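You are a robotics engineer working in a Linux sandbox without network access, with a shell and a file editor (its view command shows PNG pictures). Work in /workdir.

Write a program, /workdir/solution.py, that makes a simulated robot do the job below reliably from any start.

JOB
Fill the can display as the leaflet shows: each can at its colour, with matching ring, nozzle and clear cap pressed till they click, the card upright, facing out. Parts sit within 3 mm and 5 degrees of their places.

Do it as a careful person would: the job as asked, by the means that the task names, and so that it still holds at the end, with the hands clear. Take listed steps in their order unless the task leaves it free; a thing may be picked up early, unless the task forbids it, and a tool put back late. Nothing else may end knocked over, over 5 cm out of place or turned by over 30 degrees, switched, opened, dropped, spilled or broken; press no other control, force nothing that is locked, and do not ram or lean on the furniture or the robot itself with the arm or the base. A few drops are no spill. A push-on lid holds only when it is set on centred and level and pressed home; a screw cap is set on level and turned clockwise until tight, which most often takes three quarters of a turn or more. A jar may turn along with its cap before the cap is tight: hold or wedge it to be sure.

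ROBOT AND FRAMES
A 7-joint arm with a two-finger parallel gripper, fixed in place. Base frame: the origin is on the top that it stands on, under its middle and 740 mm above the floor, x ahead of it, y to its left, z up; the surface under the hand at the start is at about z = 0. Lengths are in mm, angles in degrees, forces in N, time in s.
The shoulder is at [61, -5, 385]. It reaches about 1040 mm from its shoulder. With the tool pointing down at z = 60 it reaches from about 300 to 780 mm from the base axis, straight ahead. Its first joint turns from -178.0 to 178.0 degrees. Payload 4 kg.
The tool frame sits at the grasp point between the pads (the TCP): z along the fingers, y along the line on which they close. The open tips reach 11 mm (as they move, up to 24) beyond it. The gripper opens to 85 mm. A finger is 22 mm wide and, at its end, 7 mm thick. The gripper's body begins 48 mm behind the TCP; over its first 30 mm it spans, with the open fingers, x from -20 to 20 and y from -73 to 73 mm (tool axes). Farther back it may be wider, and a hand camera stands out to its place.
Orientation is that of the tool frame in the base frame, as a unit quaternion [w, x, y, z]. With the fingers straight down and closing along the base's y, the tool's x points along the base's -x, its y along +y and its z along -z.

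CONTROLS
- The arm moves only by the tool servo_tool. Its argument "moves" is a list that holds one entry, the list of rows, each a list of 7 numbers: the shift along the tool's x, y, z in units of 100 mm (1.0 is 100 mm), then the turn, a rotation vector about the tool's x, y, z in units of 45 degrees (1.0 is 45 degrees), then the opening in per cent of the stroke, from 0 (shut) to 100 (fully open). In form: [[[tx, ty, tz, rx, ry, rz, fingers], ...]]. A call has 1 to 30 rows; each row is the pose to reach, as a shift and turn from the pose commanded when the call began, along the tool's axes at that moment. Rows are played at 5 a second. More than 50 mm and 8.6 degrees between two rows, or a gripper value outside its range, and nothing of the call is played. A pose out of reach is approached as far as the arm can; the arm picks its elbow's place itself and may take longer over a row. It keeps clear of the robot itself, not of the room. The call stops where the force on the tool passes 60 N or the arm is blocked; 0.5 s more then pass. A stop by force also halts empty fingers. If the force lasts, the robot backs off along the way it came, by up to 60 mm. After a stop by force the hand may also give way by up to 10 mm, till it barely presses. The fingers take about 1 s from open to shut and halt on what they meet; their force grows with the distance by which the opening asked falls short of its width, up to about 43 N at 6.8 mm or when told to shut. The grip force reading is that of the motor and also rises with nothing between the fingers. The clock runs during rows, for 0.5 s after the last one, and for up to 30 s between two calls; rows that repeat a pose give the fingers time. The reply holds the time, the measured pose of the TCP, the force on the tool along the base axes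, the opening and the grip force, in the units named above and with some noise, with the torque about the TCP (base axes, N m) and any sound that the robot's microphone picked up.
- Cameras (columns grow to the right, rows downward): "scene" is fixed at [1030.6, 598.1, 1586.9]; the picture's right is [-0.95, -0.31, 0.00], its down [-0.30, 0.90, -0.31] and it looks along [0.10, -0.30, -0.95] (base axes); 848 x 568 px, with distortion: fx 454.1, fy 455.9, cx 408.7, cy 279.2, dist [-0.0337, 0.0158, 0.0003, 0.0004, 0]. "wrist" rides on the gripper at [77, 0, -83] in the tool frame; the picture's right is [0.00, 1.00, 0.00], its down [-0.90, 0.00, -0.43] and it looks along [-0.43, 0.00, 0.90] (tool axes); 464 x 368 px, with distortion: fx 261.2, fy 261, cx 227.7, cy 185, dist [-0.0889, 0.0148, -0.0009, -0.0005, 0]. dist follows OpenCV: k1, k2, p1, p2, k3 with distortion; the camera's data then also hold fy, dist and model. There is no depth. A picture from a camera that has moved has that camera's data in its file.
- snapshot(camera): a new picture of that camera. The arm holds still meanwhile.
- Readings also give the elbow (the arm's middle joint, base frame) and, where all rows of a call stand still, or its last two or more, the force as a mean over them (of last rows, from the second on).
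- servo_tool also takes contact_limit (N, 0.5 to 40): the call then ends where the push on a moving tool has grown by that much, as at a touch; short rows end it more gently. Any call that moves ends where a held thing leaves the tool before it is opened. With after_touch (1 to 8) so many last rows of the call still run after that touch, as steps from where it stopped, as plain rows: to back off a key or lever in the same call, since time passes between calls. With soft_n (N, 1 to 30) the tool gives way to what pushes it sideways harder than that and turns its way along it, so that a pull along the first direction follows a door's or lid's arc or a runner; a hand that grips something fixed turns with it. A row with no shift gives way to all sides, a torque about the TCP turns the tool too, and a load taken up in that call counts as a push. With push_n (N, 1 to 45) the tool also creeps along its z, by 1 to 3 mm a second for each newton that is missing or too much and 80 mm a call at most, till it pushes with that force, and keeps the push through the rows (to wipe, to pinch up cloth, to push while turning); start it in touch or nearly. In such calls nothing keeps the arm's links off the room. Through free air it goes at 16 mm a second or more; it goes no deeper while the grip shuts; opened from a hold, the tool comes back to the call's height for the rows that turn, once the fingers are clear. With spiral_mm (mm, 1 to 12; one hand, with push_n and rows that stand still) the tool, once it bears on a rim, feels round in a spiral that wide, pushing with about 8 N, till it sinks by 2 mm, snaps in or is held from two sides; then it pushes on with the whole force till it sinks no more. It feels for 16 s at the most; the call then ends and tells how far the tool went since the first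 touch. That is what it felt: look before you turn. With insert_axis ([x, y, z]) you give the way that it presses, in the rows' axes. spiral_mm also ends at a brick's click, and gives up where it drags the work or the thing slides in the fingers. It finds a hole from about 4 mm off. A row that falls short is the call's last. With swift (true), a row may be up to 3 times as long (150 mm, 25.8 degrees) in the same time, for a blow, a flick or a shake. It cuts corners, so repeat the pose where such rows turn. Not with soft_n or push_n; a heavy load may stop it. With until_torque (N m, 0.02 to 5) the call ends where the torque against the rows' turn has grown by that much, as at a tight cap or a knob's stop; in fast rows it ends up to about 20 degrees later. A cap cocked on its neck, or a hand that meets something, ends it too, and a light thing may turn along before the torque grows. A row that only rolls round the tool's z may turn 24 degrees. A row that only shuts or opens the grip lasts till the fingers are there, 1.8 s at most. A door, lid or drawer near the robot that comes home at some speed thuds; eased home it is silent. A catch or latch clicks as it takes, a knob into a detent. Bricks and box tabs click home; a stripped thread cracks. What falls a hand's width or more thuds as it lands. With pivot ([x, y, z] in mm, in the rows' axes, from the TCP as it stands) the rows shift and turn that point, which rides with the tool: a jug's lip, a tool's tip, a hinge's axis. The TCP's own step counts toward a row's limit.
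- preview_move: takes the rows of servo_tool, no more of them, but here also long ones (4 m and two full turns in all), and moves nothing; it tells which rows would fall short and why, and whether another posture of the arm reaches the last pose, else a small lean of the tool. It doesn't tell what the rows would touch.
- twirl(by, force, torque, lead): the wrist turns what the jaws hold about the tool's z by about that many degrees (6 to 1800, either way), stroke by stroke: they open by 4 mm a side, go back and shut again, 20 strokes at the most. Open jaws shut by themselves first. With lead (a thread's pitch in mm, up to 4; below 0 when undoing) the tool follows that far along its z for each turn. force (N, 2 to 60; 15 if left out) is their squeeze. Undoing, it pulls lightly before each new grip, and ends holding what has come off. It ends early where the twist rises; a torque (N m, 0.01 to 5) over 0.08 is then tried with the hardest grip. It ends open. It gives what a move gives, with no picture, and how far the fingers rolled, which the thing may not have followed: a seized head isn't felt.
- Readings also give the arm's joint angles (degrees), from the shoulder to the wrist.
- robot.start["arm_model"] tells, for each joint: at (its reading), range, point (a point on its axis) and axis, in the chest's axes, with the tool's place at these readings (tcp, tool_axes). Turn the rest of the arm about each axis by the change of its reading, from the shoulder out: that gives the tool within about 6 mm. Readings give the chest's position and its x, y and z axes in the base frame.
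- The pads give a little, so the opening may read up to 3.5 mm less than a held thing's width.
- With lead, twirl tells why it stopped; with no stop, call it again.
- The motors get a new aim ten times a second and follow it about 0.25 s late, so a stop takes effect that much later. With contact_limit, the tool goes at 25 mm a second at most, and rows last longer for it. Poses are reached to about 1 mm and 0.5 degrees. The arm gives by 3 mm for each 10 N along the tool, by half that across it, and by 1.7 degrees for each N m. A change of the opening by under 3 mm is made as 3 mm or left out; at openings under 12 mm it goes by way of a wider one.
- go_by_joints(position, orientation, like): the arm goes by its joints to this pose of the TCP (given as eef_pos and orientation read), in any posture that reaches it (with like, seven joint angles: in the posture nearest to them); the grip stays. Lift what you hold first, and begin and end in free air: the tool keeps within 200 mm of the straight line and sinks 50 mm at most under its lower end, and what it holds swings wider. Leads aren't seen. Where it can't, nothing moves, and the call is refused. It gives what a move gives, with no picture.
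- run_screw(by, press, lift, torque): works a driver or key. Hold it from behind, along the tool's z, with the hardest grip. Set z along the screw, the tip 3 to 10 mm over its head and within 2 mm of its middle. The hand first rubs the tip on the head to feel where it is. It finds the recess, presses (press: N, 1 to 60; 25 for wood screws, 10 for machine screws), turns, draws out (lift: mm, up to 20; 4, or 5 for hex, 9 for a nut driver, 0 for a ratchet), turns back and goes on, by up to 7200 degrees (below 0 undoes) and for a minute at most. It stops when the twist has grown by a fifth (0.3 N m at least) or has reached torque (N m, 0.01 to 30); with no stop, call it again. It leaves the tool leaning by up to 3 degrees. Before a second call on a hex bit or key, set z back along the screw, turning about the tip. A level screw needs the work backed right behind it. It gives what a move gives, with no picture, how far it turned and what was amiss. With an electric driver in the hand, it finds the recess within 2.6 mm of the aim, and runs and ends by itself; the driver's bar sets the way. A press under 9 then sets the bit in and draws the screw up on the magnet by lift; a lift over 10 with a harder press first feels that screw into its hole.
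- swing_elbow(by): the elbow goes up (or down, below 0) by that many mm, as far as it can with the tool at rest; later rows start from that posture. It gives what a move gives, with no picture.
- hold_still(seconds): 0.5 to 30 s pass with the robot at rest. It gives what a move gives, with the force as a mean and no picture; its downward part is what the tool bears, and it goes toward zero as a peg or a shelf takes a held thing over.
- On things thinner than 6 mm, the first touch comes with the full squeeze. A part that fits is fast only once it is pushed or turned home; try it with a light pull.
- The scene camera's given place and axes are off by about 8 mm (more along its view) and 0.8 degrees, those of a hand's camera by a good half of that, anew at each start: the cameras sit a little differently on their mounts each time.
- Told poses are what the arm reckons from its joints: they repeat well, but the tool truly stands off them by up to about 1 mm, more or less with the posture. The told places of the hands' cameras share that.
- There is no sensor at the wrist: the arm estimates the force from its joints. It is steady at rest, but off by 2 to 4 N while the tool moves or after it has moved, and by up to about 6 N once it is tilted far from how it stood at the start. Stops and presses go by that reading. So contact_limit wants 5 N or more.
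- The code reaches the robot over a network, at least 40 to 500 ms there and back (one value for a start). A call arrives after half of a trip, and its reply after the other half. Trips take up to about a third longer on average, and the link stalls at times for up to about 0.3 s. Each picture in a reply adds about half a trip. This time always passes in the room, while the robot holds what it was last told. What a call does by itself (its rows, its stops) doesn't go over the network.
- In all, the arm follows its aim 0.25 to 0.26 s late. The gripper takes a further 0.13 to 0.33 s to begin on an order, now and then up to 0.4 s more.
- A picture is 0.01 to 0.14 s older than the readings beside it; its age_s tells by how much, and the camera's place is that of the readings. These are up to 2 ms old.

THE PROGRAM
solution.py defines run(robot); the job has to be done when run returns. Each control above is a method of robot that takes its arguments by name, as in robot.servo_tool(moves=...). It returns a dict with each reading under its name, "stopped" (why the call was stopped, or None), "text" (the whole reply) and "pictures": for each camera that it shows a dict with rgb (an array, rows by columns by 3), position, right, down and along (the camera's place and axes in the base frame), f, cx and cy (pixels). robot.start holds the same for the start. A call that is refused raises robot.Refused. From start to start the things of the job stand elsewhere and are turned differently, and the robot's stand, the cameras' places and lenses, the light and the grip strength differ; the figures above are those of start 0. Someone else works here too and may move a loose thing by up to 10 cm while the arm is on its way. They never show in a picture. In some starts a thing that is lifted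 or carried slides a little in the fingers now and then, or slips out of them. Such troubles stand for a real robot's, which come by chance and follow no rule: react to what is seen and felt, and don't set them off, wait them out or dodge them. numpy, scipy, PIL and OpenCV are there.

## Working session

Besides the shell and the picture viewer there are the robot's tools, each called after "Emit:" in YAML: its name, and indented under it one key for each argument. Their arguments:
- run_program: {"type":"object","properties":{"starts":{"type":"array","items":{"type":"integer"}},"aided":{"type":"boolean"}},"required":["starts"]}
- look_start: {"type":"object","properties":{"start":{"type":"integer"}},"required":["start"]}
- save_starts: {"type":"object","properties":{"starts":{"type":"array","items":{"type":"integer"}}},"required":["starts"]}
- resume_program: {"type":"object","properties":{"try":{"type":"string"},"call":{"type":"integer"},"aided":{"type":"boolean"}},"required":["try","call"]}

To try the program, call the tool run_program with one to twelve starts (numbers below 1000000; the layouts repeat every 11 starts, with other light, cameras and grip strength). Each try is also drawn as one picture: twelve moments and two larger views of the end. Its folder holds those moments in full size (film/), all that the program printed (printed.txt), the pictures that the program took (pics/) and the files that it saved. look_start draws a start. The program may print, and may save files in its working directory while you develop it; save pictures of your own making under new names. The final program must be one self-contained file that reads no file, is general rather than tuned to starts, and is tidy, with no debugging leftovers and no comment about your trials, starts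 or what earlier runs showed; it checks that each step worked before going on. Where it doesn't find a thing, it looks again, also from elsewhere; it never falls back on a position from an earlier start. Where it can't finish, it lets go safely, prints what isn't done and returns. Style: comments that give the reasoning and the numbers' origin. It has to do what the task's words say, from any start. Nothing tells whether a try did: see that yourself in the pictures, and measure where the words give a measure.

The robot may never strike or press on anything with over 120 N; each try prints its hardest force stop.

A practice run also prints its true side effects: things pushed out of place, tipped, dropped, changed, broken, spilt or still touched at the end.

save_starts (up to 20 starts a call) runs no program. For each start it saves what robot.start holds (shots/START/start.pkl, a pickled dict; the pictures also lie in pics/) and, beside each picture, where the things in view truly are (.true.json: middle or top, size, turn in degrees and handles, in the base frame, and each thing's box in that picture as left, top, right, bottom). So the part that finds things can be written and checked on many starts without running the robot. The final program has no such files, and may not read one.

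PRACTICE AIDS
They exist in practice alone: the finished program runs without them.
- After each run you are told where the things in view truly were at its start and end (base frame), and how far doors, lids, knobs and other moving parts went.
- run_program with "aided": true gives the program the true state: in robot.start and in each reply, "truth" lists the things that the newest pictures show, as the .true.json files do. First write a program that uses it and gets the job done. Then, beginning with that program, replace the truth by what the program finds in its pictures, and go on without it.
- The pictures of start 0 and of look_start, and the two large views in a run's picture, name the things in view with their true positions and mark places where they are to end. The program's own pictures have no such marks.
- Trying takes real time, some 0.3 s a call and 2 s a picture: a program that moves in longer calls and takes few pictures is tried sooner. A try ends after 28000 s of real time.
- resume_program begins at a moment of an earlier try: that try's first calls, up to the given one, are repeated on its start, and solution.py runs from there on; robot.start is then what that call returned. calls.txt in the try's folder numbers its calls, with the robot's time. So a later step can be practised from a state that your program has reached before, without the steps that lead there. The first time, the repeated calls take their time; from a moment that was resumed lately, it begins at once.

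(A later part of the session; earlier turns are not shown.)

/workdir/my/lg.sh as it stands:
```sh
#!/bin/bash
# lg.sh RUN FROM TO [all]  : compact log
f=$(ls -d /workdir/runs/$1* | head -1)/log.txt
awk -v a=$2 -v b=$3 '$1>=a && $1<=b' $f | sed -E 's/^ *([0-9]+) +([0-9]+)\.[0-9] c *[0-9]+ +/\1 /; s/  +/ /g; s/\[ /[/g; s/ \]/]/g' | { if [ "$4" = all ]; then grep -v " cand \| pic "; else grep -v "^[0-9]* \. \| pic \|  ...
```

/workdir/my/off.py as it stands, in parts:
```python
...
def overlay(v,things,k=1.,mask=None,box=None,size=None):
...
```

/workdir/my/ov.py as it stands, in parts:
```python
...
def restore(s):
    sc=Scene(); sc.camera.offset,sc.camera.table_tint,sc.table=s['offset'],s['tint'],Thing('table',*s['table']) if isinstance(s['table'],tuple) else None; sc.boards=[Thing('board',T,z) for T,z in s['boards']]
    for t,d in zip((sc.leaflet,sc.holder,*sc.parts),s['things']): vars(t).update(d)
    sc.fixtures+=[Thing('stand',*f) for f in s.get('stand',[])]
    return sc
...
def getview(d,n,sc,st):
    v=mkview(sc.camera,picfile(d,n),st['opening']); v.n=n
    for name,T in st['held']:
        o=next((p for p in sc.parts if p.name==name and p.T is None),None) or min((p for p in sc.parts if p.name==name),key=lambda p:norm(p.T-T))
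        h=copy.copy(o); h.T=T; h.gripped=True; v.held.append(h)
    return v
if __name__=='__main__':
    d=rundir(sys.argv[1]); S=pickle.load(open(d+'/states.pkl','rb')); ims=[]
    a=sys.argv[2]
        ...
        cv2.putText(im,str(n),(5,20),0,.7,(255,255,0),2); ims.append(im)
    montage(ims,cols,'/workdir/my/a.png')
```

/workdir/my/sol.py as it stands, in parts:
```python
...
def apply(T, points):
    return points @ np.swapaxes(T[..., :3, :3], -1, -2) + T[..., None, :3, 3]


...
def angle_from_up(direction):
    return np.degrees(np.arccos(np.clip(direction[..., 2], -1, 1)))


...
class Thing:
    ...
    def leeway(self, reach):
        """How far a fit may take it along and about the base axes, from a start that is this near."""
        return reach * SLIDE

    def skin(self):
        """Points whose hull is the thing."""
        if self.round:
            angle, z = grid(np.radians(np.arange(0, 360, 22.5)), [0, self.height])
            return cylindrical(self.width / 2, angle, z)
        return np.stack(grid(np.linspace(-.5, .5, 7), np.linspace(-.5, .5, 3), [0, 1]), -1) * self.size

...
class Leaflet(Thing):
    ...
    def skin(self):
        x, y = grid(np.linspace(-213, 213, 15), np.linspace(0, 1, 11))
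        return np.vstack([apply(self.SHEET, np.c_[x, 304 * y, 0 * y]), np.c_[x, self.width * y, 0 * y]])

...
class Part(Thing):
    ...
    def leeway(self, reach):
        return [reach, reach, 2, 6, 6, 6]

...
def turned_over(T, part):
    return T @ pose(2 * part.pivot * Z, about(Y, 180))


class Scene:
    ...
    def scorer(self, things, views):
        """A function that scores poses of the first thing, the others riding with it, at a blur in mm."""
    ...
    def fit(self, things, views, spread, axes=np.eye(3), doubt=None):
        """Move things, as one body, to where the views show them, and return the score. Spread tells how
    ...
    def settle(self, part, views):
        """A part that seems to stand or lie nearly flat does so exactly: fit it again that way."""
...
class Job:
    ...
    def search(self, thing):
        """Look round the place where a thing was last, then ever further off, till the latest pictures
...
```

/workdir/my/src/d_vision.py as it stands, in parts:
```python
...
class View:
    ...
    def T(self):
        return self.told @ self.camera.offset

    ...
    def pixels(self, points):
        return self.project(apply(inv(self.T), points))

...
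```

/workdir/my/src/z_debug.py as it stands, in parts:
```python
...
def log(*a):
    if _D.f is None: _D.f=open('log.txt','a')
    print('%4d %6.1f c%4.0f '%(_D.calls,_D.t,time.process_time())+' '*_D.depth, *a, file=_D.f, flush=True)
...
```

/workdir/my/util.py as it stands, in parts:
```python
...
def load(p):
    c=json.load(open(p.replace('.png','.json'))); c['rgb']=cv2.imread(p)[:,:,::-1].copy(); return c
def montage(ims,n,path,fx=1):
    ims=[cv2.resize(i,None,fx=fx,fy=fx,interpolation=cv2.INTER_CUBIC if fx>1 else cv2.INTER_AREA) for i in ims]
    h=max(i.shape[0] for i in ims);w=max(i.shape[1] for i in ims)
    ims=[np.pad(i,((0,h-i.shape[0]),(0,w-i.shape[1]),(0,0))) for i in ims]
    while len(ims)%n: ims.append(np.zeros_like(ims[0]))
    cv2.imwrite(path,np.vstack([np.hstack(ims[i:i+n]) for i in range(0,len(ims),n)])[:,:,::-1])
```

```bash
cd /workdir/my; grep -h "DATA\|TROUBLE\|no plan" ../runs/037_start{56,58,59,62,63}/log.txt | sed -E 's/\| \[\[.*\]\] \|//; s/ +/ /g' | cut -c1-150
```

```text
 57 162.1 c 47 DATA red ring | [53, 55, 57] red ring [505.4 249.7 14. ] t0 y-0 ERR [-0.6 -0.3 0. ] tilt 0/0
 85 214.1 c 48 DATA red ring | [78, 81, 83, 85] red ring [533.8 40.2 19.5] t90 y-175 ERR [-0.2 -0.8 -0.5] tilt 90/90
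 97 230.6 c 48 DATA yellow ring | [92, 94, 97] yellow ring [414.9 88.3 14. ] t0 y-1 ERR [-0.1 0.3 0. ] tilt 0/0
 123 290.3 c 49 DATA yellow ring | [116, 119, 121, 123] yellow ring [326. 461.7 19.5] t90 y-30 ERR [ 0. -0.3 -0.5] tilt 90/90
 150 353.9 c 50 DATA yellow ring | [144, 147, 150] yellow ring [ 329.5 -360.1 6. ] t180 y-20 ERR [-0.5 -0.1 -0. ] tilt 180/180
 163 376.8 c 50 DATA green ring | [159, 161, 163] green ring [570.7 285.3 14. ] t0 y10 ERR [-0.3 0.3 0. ] tilt 0/0
 188 425.8 c 51 DATA green ring | [181, 184, 186, 188] green ring [553.4 -60.7 19.5] t90 y173 ERR [ 0.4 0.3 -0.5] tilt 90/90
 211 473.2 c 51 DATA green ring | [207, 209, 211] green ring [550.8 -60.2 6. ] t180 y127 ERR [-0.2 0.8 -0. ] tilt 180/180
 222 490.0 c 52 DATA cap | [218, 220, 222] cap [467. 406.6 27.5] t0 y3 ERR [ 0. 0.6 -0.5] tilt 0/0
 249 548.4 c 53 DATA cap | [241, 245, 247, 249] cap [ 631.5 -177.7 23.2] t90 y-108 ERR [-0.5 0.3 0.2] tilt 90/90
 260 564.0 c 53 DATA cap | [256, 258, 260] cap [297. 317.6 19.5] t0 y-7 ERR [-1. 0.6 -0.5] tilt 0/0
 287 622.4 c 54 DATA cap | [279, 282, 284, 287] cap [387.3 461.6 23.2] t90 y145 ERR [-0.7 -0.4 0.2] tilt 90/90
 314 675.7 c 55 DATA cap | [310, 312, 314] cap [ 390.8 -439.8 19.5] t180 y-21 ERR [ 0.8 0.2 -0.5] tilt 180/180
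 331 703.1 c 55 DATA cap | [326, 328, 331] cap [275.4 97.3 19.5] t0 y-1 ERR [-131.6 -248.7 -8.5] tilt 0/0
 356 756.0 c 56 DATA cap | [348, 351, 353, 356] cap [392.6 458.7 23.2] t90 y143 ERR [-14.4 112.7 -4.8] tilt 90/0
 382 814.7 c 56 DATA cap | [377, 379, 382] cap [269.4 400.6 19.5] t180 y109 ERR [-137.6 54.6 -8.5] tilt 180/0
 65 158.9 c 51 DATA red ring | [61, 63, 65] red ring [375.2 372.2 14. ] t0 y-7 ERR [ 0.2 0.2 -0. ] tilt 0/0
 92 217.8 c 51 DATA red ring | [84, 88, 90, 92] red ring [511.5 338.5 19.5] t90 y127 ERR [-0.5 -0.5 -0.5] tilt 90/90
 104 232.2 c 52 DATA yellow ring | [100, 102, 104] yellow ring [266.4 263.3 14. ] t0 y0 ERR [0.4 0.3 0. ] tilt 0/0
 131 288.6 c 52 DATA yellow ring | [124, 127, 129, 131] yellow ring [192.9 602.8 19.8] t73 y-76 ERR [ 0.9 2.8 -0.2] tilt 73/90
 131 288.6 c 52 no plan
 143 306.3 c 53 DATA green ring | [139, 141, 143] green ring [449.2 453.1 14. ] t0 y-0 ERR [ 0.2 0.1 -0. ] tilt 0/0
 170 362.8 c 53 DATA green ring | [163, 166, 168, 170] green ring [ 350.2 -359.6 19.5] t90 y39 ERR [ 0.2 -0.6 -0.5] tilt 90/90
 194 423.9 c 54 DATA green ring | [190, 192, 194] green ring [ 490.7 -401.6 6. ] t180 y-26 ERR [-0.3 -0.6 -0. ] tilt 180/180
 207 445.4 c 55 DATA cap | [203, 205, 207] cap [277.9 470.1 27.5] t0 y-4 ERR [-0.1 0.1 -0.5] tilt 0/0
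 235 506.7 c 56 DATA cap | [227, 231, 233, 235] cap [ 350.6 -360.1 23.2] t90 y40 ERR [-0.4 -0.1 0.2] tilt 90/90
 250 531.3 c 56 DATA cap | [244, 246, 250] cap [158.6 202.7 19.5] t0 y-1 ERR [ -14.4 -259.3 -0.5] tilt 0/0
 278 593.8 c 57 DATA cap | [271, 274, 276, 278] cap [ 411. -459.2 23.2] t90 y36 ERR [ 60. -99.2 0.2] tilt 90/90
 278 593.8 c 57 no plan
 291 618.3 c 58 DATA cap | [287, 289, 291] cap [172.6 462.4 19.5] t0 y-2 ERR [-0.4 0.4 -0.5] tilt 0/0
 319 680.6 c 59 DATA cap | [310, 313, 315, 319] cap [ 586.8 -278.2 23.2] t90 y-28 ERR [-0.2 -0.2 0.2] tilt 90/90
 341 730.5 c 60 DATA cap | [337, 339, 341] cap [ 590.5 -280.1 19.5] t180 y-104 nt
 56 143.7 c 45 DATA red ring | [52, 54, 56] red ring [456.4 266.1 14. ] t0 y4 ERR [ 0.4 -0.9 -0. ] tilt 0/0
 79 183.9 c 46 DATA yellow ring | [75, 77, 79] yellow ring [337.3 192.3 14. ] t0 y-1 ERR [ 0.3 -0.7 -0. ] tilt 0/0
 107 235.0 c 46 DATA yellow ring | [99, 103, 105, 107] yellow ring [609.5 243.1 19.5] t90 y-66 ERR [ 0.5 -0.9 -0.5] tilt 90/90
 107 235.0 c 46 no plan
 118 251.8 c 47 DATA green ring | [114, 116, 118] green ring [525.9 339.6 14. ] t0 y-1 ERR [ 0.9 -0.4 -0. ] tilt 0/0
 144 309.4 c 47 DATA green ring | [137, 140, 142, 144] green ring [251.5 546.8 19.5] t90 y-21 ERR [ 0.5 -0.2 -0.5] tilt 90/90
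 144 309.4 c 47 no plan
 157 326.9 c 48 DATA cap | [152, 155, 157] cap [206.3 165.6 19.5] t0 y-1 ERR [ 2.3 -193.4 -0.5] tilt 0/0
 184 380.8 c 48 DATA cap | [175, 179, 181, 184] cap [ 628.4 -184. 23.2] t90 y72 ERR [ 306.4 -605. -4.8] tilt 90/0
 197 400.9 c 49 DATA cap | [193, 195, 197] cap [204.3 358.3 19.5] t0 y-0 ERR [ 0.3 -0.7 -0.5] tilt 0/0
 224 456.4 c 49 DATA cap | [216, 220, 222, 224] cap [469.3 361.3 31.2] t90 y-49 ERR [ 0.3 -0.7 0.2] tilt 90/90
 254 519.4 c 50 DATA cap | [250, 252, 254] cap [ 449.4 -460.6 19.5] t180 y-5 ERR [-0.6 -0.6 -0.5] tilt 180/180
 267 541.0 c 51 DATA cap | [263, 265, 267] cap [322.2 421.5 27.5] t0 y4 ERR [ 0.2 0.5 -0.5] tilt 0/0
 281 570.3 c 51 !! TROUBLE the hand met something on its way
 57 155.0 c 45 DATA red ring | [53, 55, 57] red ring [364.2 550.2 14. ] t0 y1 ERR [ 0.2 0.2 -0. ] tilt 0/0
 83 205.8 c 45 DATA red ring | [76, 79, 81, 83] red ring [ 447.9 -198.9 19.5] t90 y-28 ERR [-0.1 0.1 -0.5] tilt 90/90
 97 227.8 c 46 DATA yellow ring | [93, 95, 97] yellow ring [224.7 548.2 14. ] t0 y4 ERR [-0.3 0.2 0. ] tilt 0/0
 130 302.5 c 47 DATA yellow ring | [123, 126, 128, 130] yellow ring [ 470.3 -119.1 19.5] t90 y73 ERR [ 0.3 -0.1 0.5] tilt 90/90
 130 302.5 c 47 no plan
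 142 324.4 c 47 DATA green ring | [138, 140, 142] green ring [455.7 548. 14. ] t0 y6 ERR [-0.3 0. -0. ] tilt 0/0
 168 375.7 c 48 DATA green ring | [161, 164, 166, 168] green ring [468.7 201.9 19.5] t90 y117 ERR [ 0.7 -0.1 -0.5] tilt 90/90
 192 435.3 c 48 DATA green ring | [188, 190, 192] green ring [490.8 341.2 6. ] t180 y97 ERR [ 0.8 0.2 -0. ] tilt 180/180
 203 472.6 c 49 DATA cap | [199, 201, 203] cap [456.3 693.3 27.5] t0 y-0 ERR [ 0.3 0.3 -0.5] tilt 0/0
 228 523.5 c 49 DATA cap | [220, 224, 226, 228] cap [470.1 200.1 23.2] t90 y-65 ERR [0.1 0.1 0.2] tilt 90/90
 241 561.8 c 50 DATA cap | [236, 239, 241] cap [415.9 759.6 19.5] t0 y-0 ERR [ 0.9 0.6 -0.5] tilt 0/0
 266 615.4 c 50 DATA cap | [258, 262, 264, 266] cap [270.4 439.5 23.5] t87 y-112 ERR [0.4 0.5 0.5] tilt 87/90
 289 662.4 c 52 DATA cap | [284, 286, 289] cap [250.2 299.1 19.5] t180 y83 ERR [ 0.2 0.1 -0.5] tilt 180/180
 304 688.3 c 52 DATA cap | [298, 300, 304] cap [119. 640.8 19.5] t0 y2 ERR [-135. -35.2 -8.5] tilt 0/0
 333 750.3 c 53 DATA cap | [326, 329, 331, 333] cap [ 387.6 -237. 23.2] t90 y144 ERR [ -82.4 -437. 0.2] tilt 90/90
 333 750.3 c 54 no plan
 65 181.3 c 46 DATA red ring | [61, 63, 65] red ring [541.3 241.9 14. ] t0 y2 ERR [ 0.3 0.9 -0. ] tilt 0/0
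 95 248.8 c 47 DATA red ring | [86, 90, 93, 95] red ring [ 345.5 -363.1 19.5] t90 y40 ERR [ 0.5 -0.1 -0.5] tilt 90/90
 108 268.3 c 47 DATA yellow ring | [104, 106, 108] yellow ring [427.9 76.5 10.2] t14 y8 ERR [-0.1 0.5 0.2] tilt 14/15
 135 332.0 c 48 DATA yellow ring | [127, 131, 133, 135] yellow ring [ 433.5 -436.9 19.5] t90 y-139 ERR [ 0.5 0.1 -0.5] tilt 90/90
 135 332.0 c 48 no plan
 148 355.1 c 49 DATA green ring | [144, 146, 148] green ring [623.2 285.4 10.6] t14 y9 ERR [ 0.2 0.4 -0.4] tilt 14/15
 174 403.9 c 49 DATA green ring | [167, 170, 172, 174] green ring [509.5 37.1 19.5] t90 y93 ERR [ 0.5 1.1 -0.5] tilt 90/90
 201 467.3 c 50 DATA green ring | [196, 199, 201] green ring [289.4 401.1 6. ] t180 y107 nt
 212 481.1 c 50 DATA cap | [208, 210, 212] cap [251.5 249.9 19.5] t0 y1 nt
 230 515.6 c 51 !! TROUBLE the hand met something on its way
 245 537.7 c 52 DATA cap | [241, 243, 245] cap [260.2 126.1 19.5] t0 y-3 nt
 259 565.5 c 53 !! TROUBLE the hand met something on its way
 274 593.0 c 53 DATA cap | [270, 272, 274] cap [425. 437.7 19.5] t0 y8 nt
 300 651.4 c 54 DATA cap | [293, 296, 298, 300] cap [388.7 461.8 23.2] t90 y145 nt
 322 702.1 c 55 DATA cap | [318, 320, 322] cap [390.3 460.7 19.5] t180 y160 nt
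```

```bash
cd /workdir/my; W=200 ./lg.sh 037_start59 274 282 all; W=200 ./lg.sh 037_start63 222 232 all;  W=200 ./lg.sh 037_start63 252 260 all; cat > t72.py <<'E'
from ov import *
import re
def data(kind,runs='037'):
    for d in sorted(glob.glob(f'/workdir/runs/{runs}*')):
        if not os.path.exists(d+'/states.pkl'): continue
        S=pickle.load(open(d+'/states.pkl','rb'))
        for l in open(d+'/log.txt'):
            if 'DATA' in l and kind in l.split('|')[0]:
                a=l.split('|'); name=a[0].split('DATA')[1].strip(); ns=eval(a[1]); T=np.array(eval(a[2]))
                sc=restore(S[ns[0]]); p=min((p for p in sc.parts if p.name==name and p.T is not None),key=lambda p:norm(p.T[:3,3]-T[:3,3])); p.T=T
                for q in sc.parts: q.alarms=[]
                yield d[-2:],sc,p,[getview(d,n,sc,S[n]) for n in ns]
if __name__=='__main__':
    ims=[]
    lo,hi=map(int,sys.argv[2:4])
    for s,sc,p,vs in data(sys.argv[1]):
        if lo<=angle_from_up(p.T[:3,2])<=hi:
            for v in vs[:int(sys.argv[4])]:
                a=v.pixels(apply(p.T,p.skin())); c=(a.min(0)+a.max(0))/2; h=(a.max(0)-a.min(0)).max()/2*1.2+4
                im=overlay(v,[],233/2/h,None,tuple(c-h),(233,233)); e=apply(inv(p.T),v.T[None,:3,3])[0]-p.pivot*Z
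                cv2.putText(im,'%s t%.0f f%.1f'%(s,angle_from_up(p.T[:3,2]),e[2]/norm(e)),(3,15),0,.5,(255,255,0),1); ims.append(im)
    montage(ims[:36],6,'/workdir/my/a.png')
E
python t72.py cap 150 180 3; cp a.png b.png; python t72.py cap 0 30 1
```

```text
274 . servo 2 [327.1 421.4 40.5] F [-1.7 0.7 -0.7] op 45.6 g 23.5 q 
274 took [21.7 0. 24.7] pitch -130.0
275 . servo 5 [327.6 420.8 130.3] F [-2.1 -0.4 -3.2] op 45.6 g 24.1 q 
275 put 1.1532800994409915 lean40 head-139
276 . go_by [422.7 383.2 168.2] F [-0.8 -0.3 -0.8] op 45.6 g 23.9 q [40 44 0 90 -17 47 -16] 
277 . go_by [460.2 351.9 315.4] F [-0.9 1.4 -1.] op 45.6 g 23.9 q [41 17 0 121 1 2 -1] 
278 . go_by [460. 351.5 114.5] F [-0.4 0.9 0.7] op 45.6 g 23.6 q [41 48 0 128 0 -36 -1] 
278 > set_down cap
279 . servo 5 [461.6 352.1 51.4] F [-1. 0.6 9.2] op 46.3 g 23.7 q 
280 . servo 3 [461.6 352.5 51.3] F [-1.2 -0.2 12.6] op 46.3 g 23.4 q 
281 . servo 4 [458.4 349.9 108.5] F [-0.4 0.8 -0.2] op 46.3 g 23.7 q 
281 !! TROUBLE the hand met something on its way
282 . servo 2 [458.4 349.9 108.4] F [-0.4 0.8 -0.1] op 58.8 g 0.0 q 
282 END
222 . go_by [335. 338.8 506.9] F [1.8 -1.4 0.4] op 46.1 g 27.5 q [47 5 -3 85 -1 74 -3] 
223 REFUSED go_by_joints it found no way there; nothing moved
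224 . servo 16 [625.3 501.7 503.9] F [1.5 -1.2 -0.1] op 46.1 g 27.0 q 
225 REFUSED go_by_joints it found no way there; nothing moved
226 . servo 20 [508.2 58.5 229.6] F [2.4 0.6 -1.5] op 46.1 g 27.3 q 
227 . go_by [508.3 58.2 109.1] F [-0.6 -0.1 0.9] op 46.1 g 26.7 q [34 62 0 90 -133 -67 26] 
227 > set_down cap
228 . servo 5 [506. 57. 43.9] F [-4.7 -1.8 4.5] op 46.1 g 27.6 q 
229 . servo 3 [506.9 57.3 42.9] F [-7.2 -2.8 6.4] op 46.1 g 27.4 q 
230 . servo 4 [512.1 59.2 108.5] F [0.9 -1.7 -1.6] op 46.1 g 27.2 q 
230 !! TROUBLE the hand met something on its way
231 . servo 2 [512.1 59.2 108.4] F [0.9 -1.7 -1.5] op 58.9 g 0.0 q 
231 > inspect cap
232 . go_by [512.7 59. 157.9] F [0.1 0.7 -2.] op 58.9 g 0.2 q [33 55 -2 92 -134 -70 30] 
252 . servo 5 [263.7 129. 123.1] F [0.5 -1.6 -1.2] op 45.6 g 27.4 q 
252 put 2.099481162385633 lean50 head-60
253 . go_by [474.9 279.5 533.8] F [0.9 -2.1 -1.7] op 45.6 g 28.0 q [34 5 -2 85 5 62 2] 
254 REFUSED go_by_joints it found no way there; nothing moved
255 . servo 13 [807.3 306.4 467.6] F [2.1 -1.6 -1.] op 45.6 g 27.6 q 
256 REFUSED go_by_joints it found no way there; nothing moved
257 . servo 16 [516.6 248.4 114.7] F [-0.7 -0.5 2.] op 45.6 g 27.5 q 
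257 > set_down cap
258 . servo 5 [527.4 241.9 82.9] F [0.6 -1.6 0.2] op 45.6 g 27.1 q stopped in row 4: the arm was blocked (upper arm on something outside); the commanded pose is now the measured one 
259 . servo 3 [517.3 248.3 114.5] F [0.4 -0.7 -0.2] op 45.6 g 27.7 q 
259 !! TROUBLE the hand met something on its way
260 . servo 2 [516.4 248.4 114.5] F [0.5 -0.3 0.4] op 58.9 g 0.1 q 
260 > inspect cap
```

View /workdir/my/b.png

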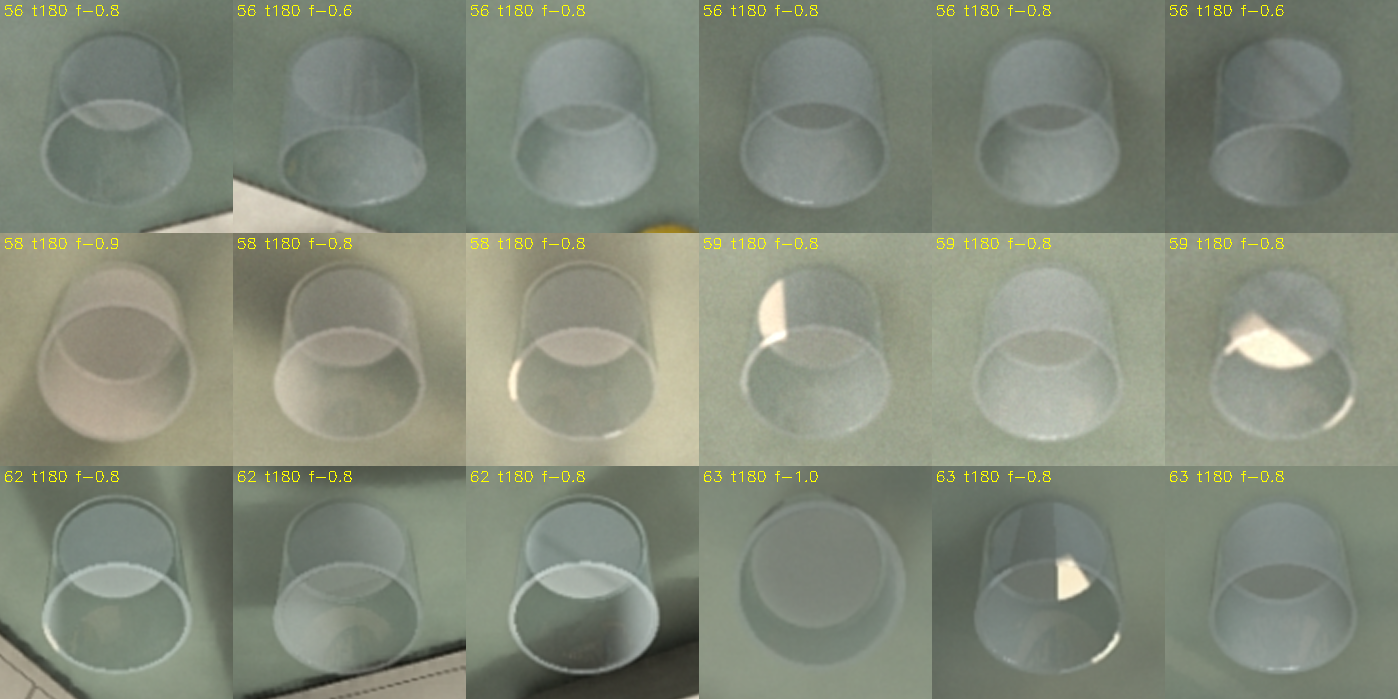

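View /workdir/my/a.png

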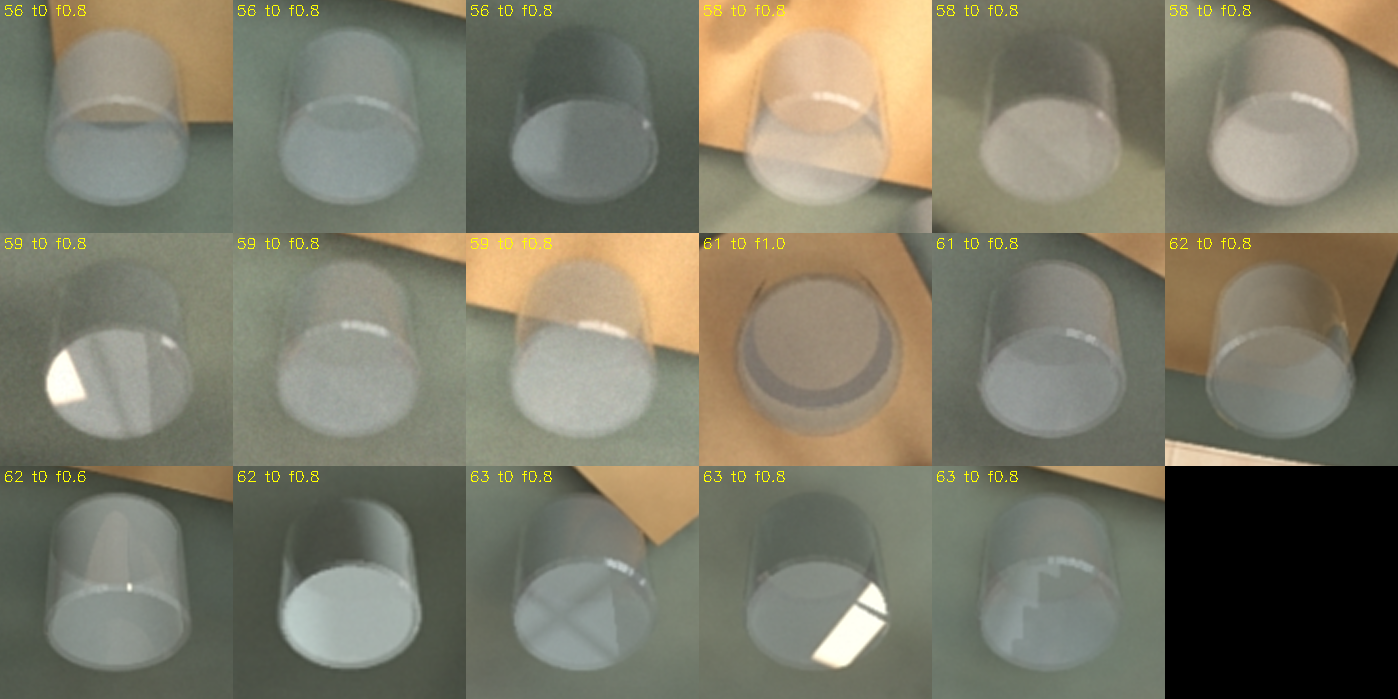

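```bash
cd /workdir/my; python t72.py cap 60 120 3; cp a.png b.png; python t72.py ring 60 120 2
```

```text
(no output)
```

View /workdir/my/b.png

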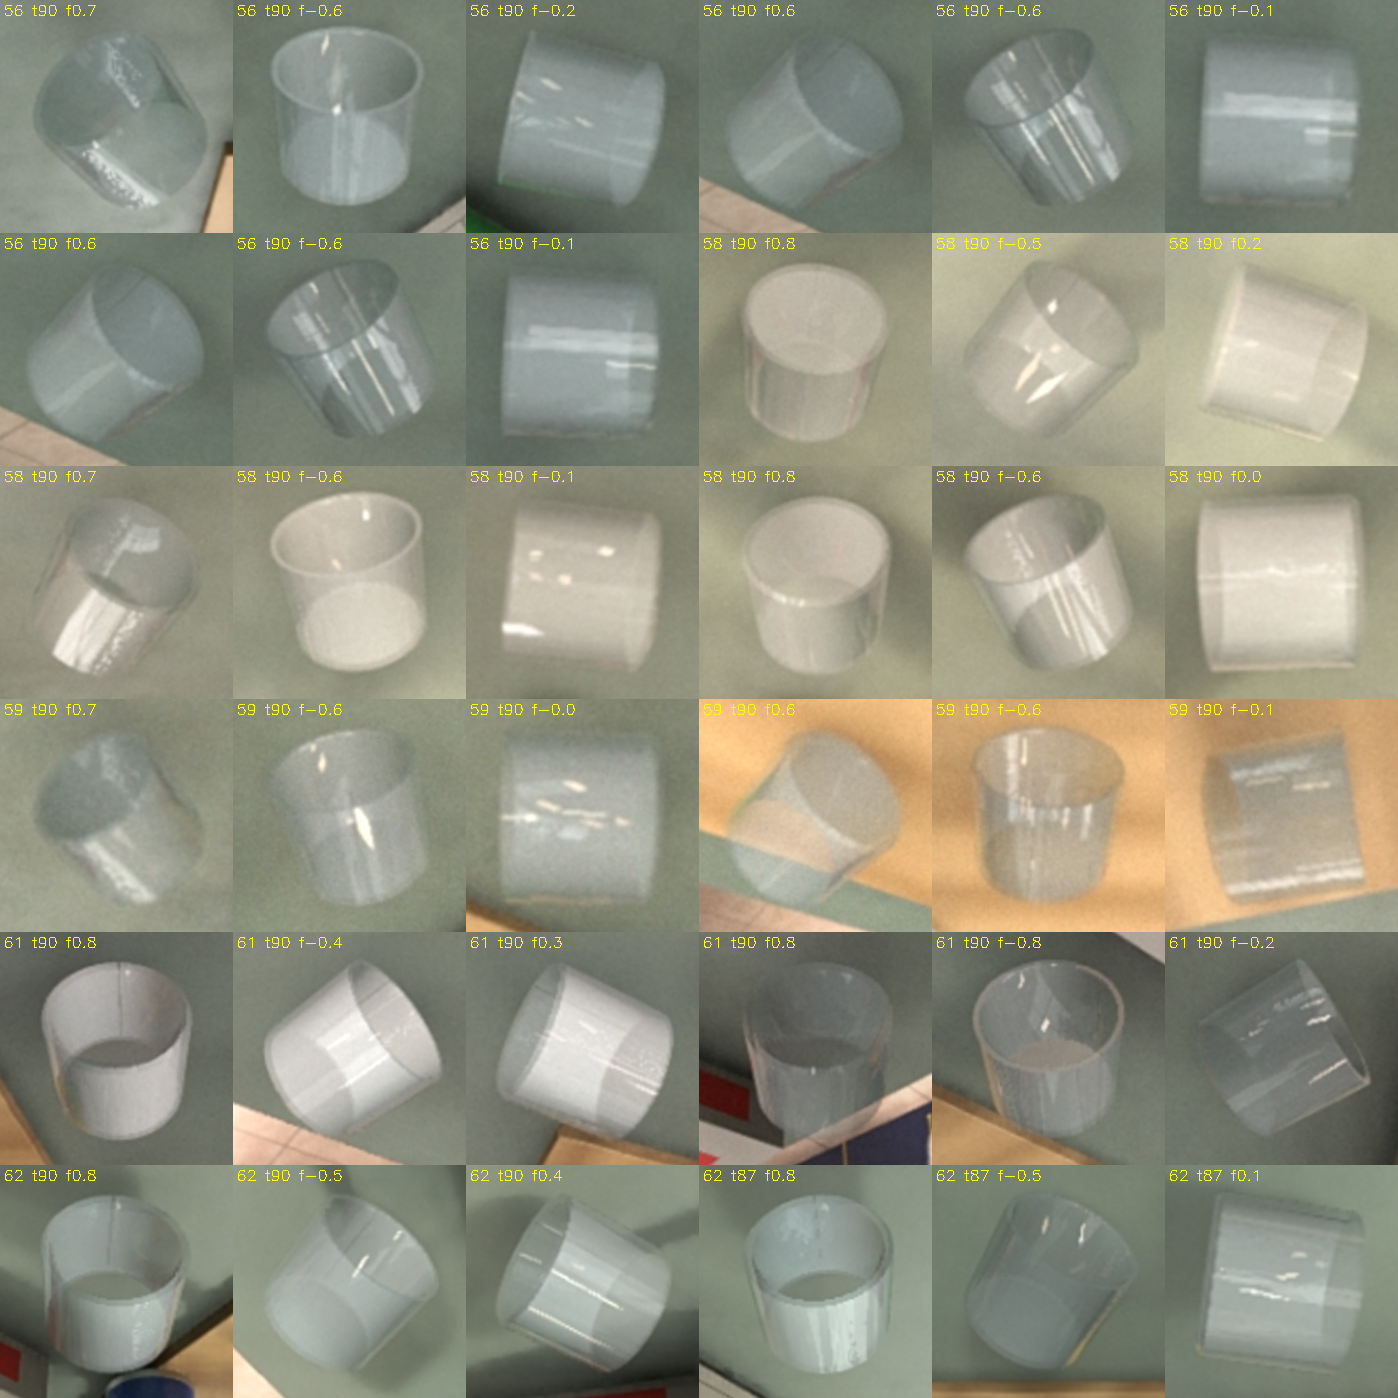

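View /workdir/my/a.png

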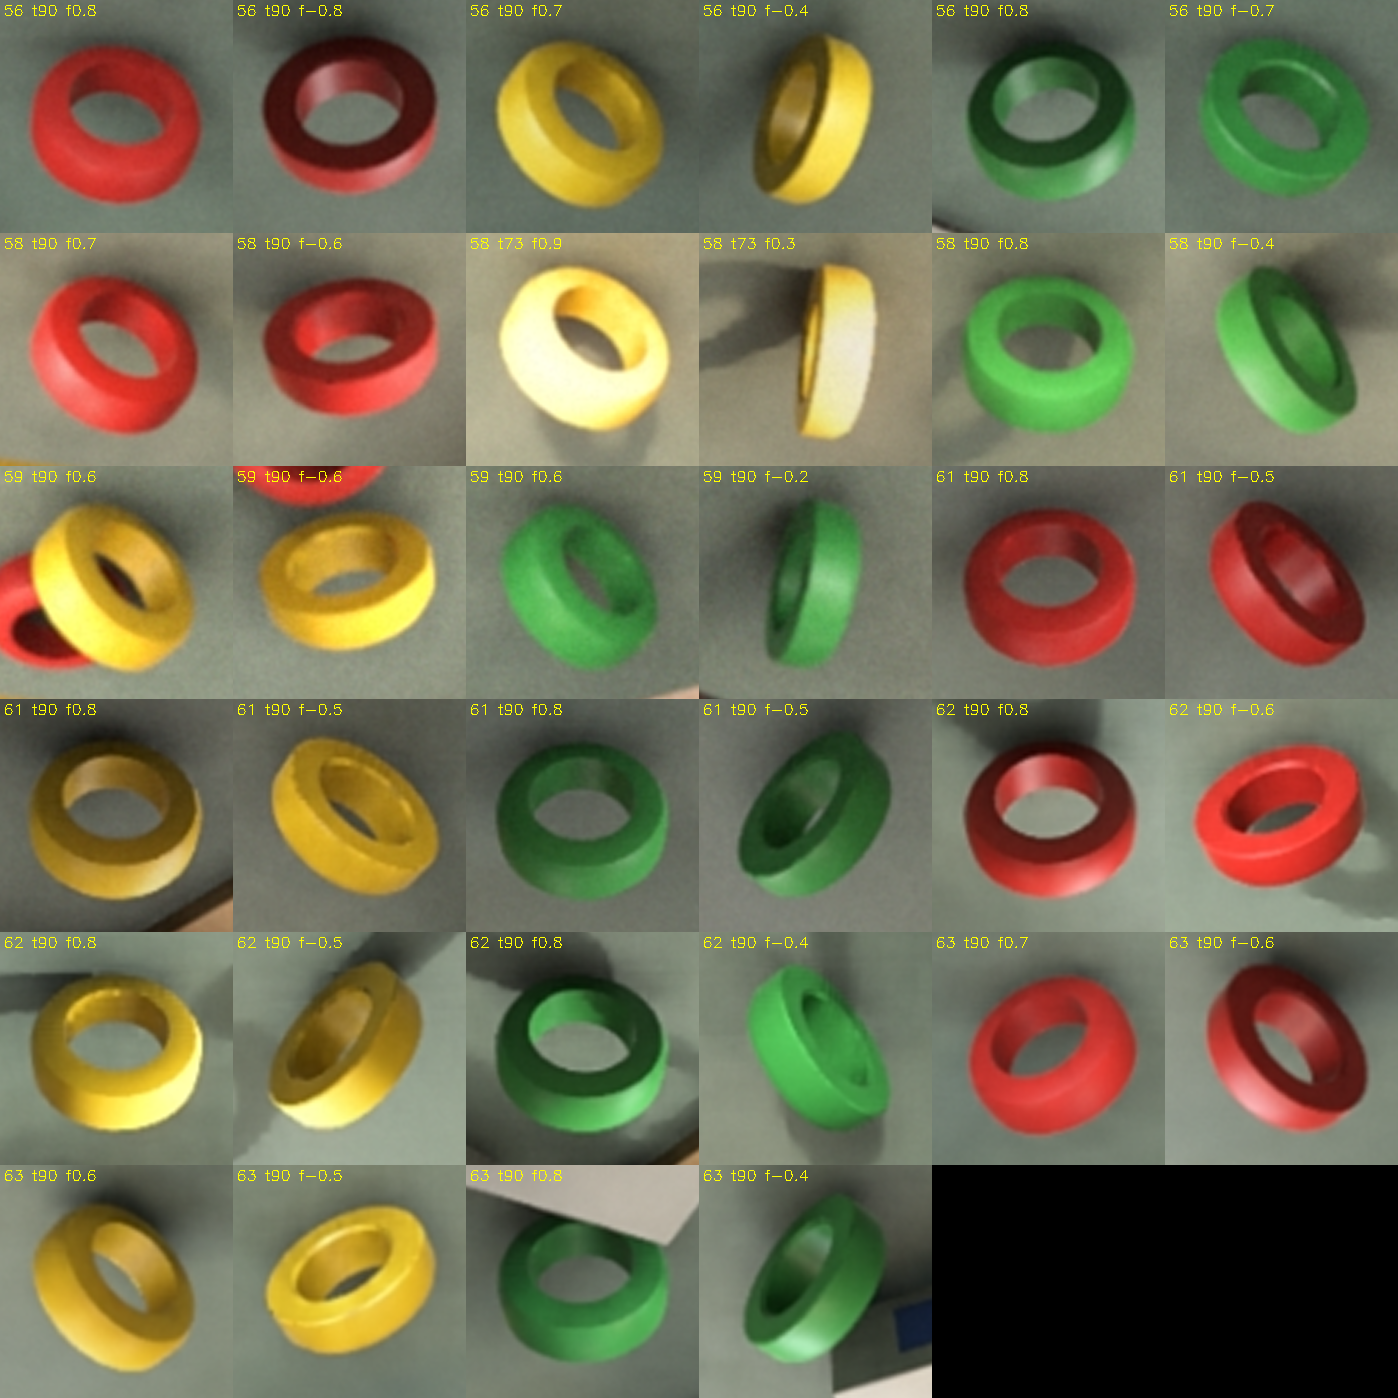

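```bash
cd /workdir/my; cat > t73.py <<'E'
from t72 import *
def inspected(kind,runs):
    for d in sorted(glob.glob(f'/workdir/runs/{runs}*')):
        if not os.path.exists(d+'/states.pkl'): continue
        S=pickle.load(open(d+'/states.pkl','rb')); ns=[]
        for l in open(d+'/log.txt'):
            if '> inspect' in l or ' find [' in l: ns=[]
            if ' pic ' in l: ns.append(int(l.split()[0]))
            m=re.search(r' = ([a-z ]*%s) \[(.*?)\]'%kind,l)
            if m and len(ns)>1:
                c=np.array(m.group(2).split(),float); ns=ns[:2]
                sc=restore(S[ns[0]]); ps=[p for p in sc.parts if p.name==m.group(1) and p.T is not None]
                if not ps: continue
                p=min(ps,key=lambda p:norm(p.centre-c))
                if norm(p.centre-c)>2 or c[2]>60: continue
                if 'tilt' in l and l.split('tilt ')[1].split()[0].endswith('/180') and not p.toppled: p.T=turned_over(p.T,p)
                yield d[-2:],sc,p,[getview(d,n,sc,S[n]) for n in ns]
if __name__=='__main__':
  import itertools as it
  for s,sc,p,vs in it.chain(data('ring'),inspected('ring','036')):
    vs=vs[:2] if not p.lying else vs; T=p.T; out=[]
    for p.T in (T,turned_over(T,p)):
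        a=sc.fit([p],vs,p.leeway(2)); t=angle_from_up(p.T[:3,2]); sc.settle(p,vs); b=sc.scorer([p],vs)(p.T[None],.5)[0]; out+=[a,b,t]
    print(s,p.name[0],'t%.0f'%angle_from_up(T[:3,2]),'%.3f %.3f'%(out[0]/out[3],out[1]/out[4]),end=' | ')
E
time python t73.py
```

```text
56 r t0 0.968 1.087 | 56 r t90 1.013 1.149 | 56 y t0 1.022 1.060 | 56 y t90 1.025 1.067 | 56 y t180 1.072 1.186 | 56 g t0 1.017 1.125 | 56 g t90 1.035 1.108 | 56 g t180 1.045 1.246 | 58 r t0 0.982 1.142 | 58 r t90 1.025 1.106 | 58 y t0 1.023 1.067 | 58 y t73 0.970 0.939 | 58 g t0 0.959 1.086 | 58 g t90 1.012 1.128 | 58 g t180 1.049 1.124 | 59 r t0 1.030 1.108 | 59 y t0 1.011 1.004 | 59 y t90 1.047 1.055 | 59 g t0 1.023 1.113 | 59 g t90 1.029 1.083 | 61 r t0 1.023 1.220 | 61 r t90 1.013 1.128 | 61 y t0 1.023 1.093 | 61 y t90 1.017 1.078 | 61 g t16 1.027 1.139 | 61 g t90 1.023 1.137 | 61 g t180 1.045 1.121 | 62 r t0 1.012 1.250 | 62 r t90 1.010 1.053 | 62 y t0 1.018 1.102 | 62 y t90 1.023 1.114 | 62 g t0 1.005 1.220 | 62 g t90 1.032 1.107 | 62 g t180 1.066 1.129 | 63 r t0 1.019 1.144 | 63 r t90 1.020 1.133 | 63 y t14 1.016 1.062 | 63 y t90 1.020 1.040 | 63 g t14 1.010 1.060 | 63 g t90 1.026 1.131 | 63 g t180 1.070 1.096 | 44 y t0 0.999 1.025 | 44 b t0 1.000 1.092 | 44 r t0 1.014 1.158 | 44 g t14 1.016 1.107 | 45 y t0 0.978 1.134 | 45 b t0 0.995 1.113 | 45 r t0 1.022 1.196 | 45 g t0 1.023 1.175 | 46 y t14 1.013 1.047 | 46 b t0 1.009 1.085 | 46 r t0 1.019 1.100 | 46 g t0 1.015 1.099 | 47 y t0 1.018 1.036 | 47 b t0 1.001 1.071 | 47 r t0 1.013 1.128 | 47 g t0 1.011 1.090 | 48 y t0 1.017 1.025 | 48 b t0 0.996 1.146 | 48 r t0 1.024 1.159 | 48 g t0 1.017 1.150 | 49 y t0 1.013 1.053 | 49 b t0 1.002 1.115 | 49 r t0 1.026 1.140 | 49 g t14 1.003 1.055 | 50 y t0 1.008 1.059 | 50 b t0 1.004 1.117 | 50 r t0 1.016 1.178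 | 50 r t0 1.010 1.162 | 50 g t17 0.976 1.028 | 51 y t0 1.019 1.044 | 51 b t0 0.997 1.046 | 51 r t0 1.031 1.068 | 51 g t0 0.970 1.029 | 52 y t15 1.014 1.073 | 52 y t0 1.005 1.088 | 52 b t0 1.026 1.183 | 52 r t0 1.018 1.174 | 52 g t14 1.014 1.116 | 53 y t0 0.987 1.055 | 53 b t22 0.991 1.071 | 53 b t173 1.043 1.082 | 54 y t0 1.017 1.058 | 54 b t0 1.007 1.083 | 54 r t0 1.031 1.126 | 54 g t16 1.019 1.096 | 55 y t0 1.004 1.054 | 55 b t0 0.994 1.202 | 55 r t0 1.018 1.170 | 55 g t15 1.026 1.123 | 
real	0m22.512s
user	0m21.905s
sys	0m0.371s
```

```bash
cd /workdir/my; ls; wc -l src/*.py; cat mode.txt; cat resume.txt
```

```text
D0.npy
D4.npy
a.png
b.png
base.py
build.py
c1.py
c2.py
c3.py
c4.py
carve.py
core0.py
cs.py
dry.py
e1.py
e10.py
e11.py
e2.py
e20.py
e21.py
e22.py
e23.py
e24.py
e25.py
e26.py
e27.py
e28.py
e29.py
e3.py
e30.py
e31.py
e32.py
e4.py
e5.py
e6.py
e7.py
e8.py
e9.py
ed.py
kin0.py
lay.py
lay0.pkl
lay1.pkl
lay10.pkl
lay2.pkl
lay3.pkl
lay4.pkl
lay5.pkl
lay6.pkl
lay7.pkl
lay8.pkl
lay9.pkl
lg.sh
m1.py
m2.py
map.py
mode.txt
off.py
ov.py
resume.txt
s0.png
scenes.png
slips.py
sol.py
src
src_014
src_017
src_019
src_020
src_036
stats.py
sv.pkl
sv.py
sv_008_start0.pkl
sv_008_start1.pkl
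sv_008_start10.pkl
sv_008_start2.pkl
sv_008_start3.pkl
sv_008_start4.pkl
sv_008_start5.pkl
sv_008_start6.pkl
sv_008_start7.pkl
sv_008_start8.pkl
sv_008_start9.pkl
sv_015_start0.pkl
sv_015_start1.pkl
sv_015_start5.pkl
sv_015_start7.pkl
sv_018_start12.pkl
sv_018_start18.pkl
sv_018_start20.pkl
t1.py
t10.py
t11.py
t12.py
t13.py
t2.py
t20.py
t21.py
t22.py
t23.py
t24.py
t25.py
t26.py
t27.py
t28.py
t29.py
t3.py
t30.py
t31.py
t32.py
t33.py
t34.py
t35.py
t36.py
t37.py
t38.py
t39.py
t4.py
t40.py
t41.py
t42.py
t5.py
t50.py
t50_0.pkl
t50_1.pkl
t51.py
t52.py
t53.py
t54.py
t55.py
t56.py
t57.py
t58.py
t59.py
t6.py
t60.py
t61.py
t62.py
t63.py
t64.py
t65.py
t66.py
t67.py
t68.py
t69.py
t7.py
t70.py
t71.py
t72.py
t73.py
t8.py
t9.py
tints.pkl
touch.py
util.py
v1.py
wrists.png
    91 src/a_geometry.py
   320 src/b_things.py
    91 src/c_armmodel.py
   224 src/d_vision.py
   399 src/e_scene.py
   231 src/f_arm.py
   296 src/g_plan.py
   561 src/h_job.py
   119 src/z_debug.py
    26 src/z_exp1.py
    38 src/z_exp2.py
    36 src/z_exp3.py
  2432 total
full
/workdir/runs/020_start26/ck_593.pkl 1043.1
/workdir/runs/020_start35/ck_925.pkl 1464.2
```

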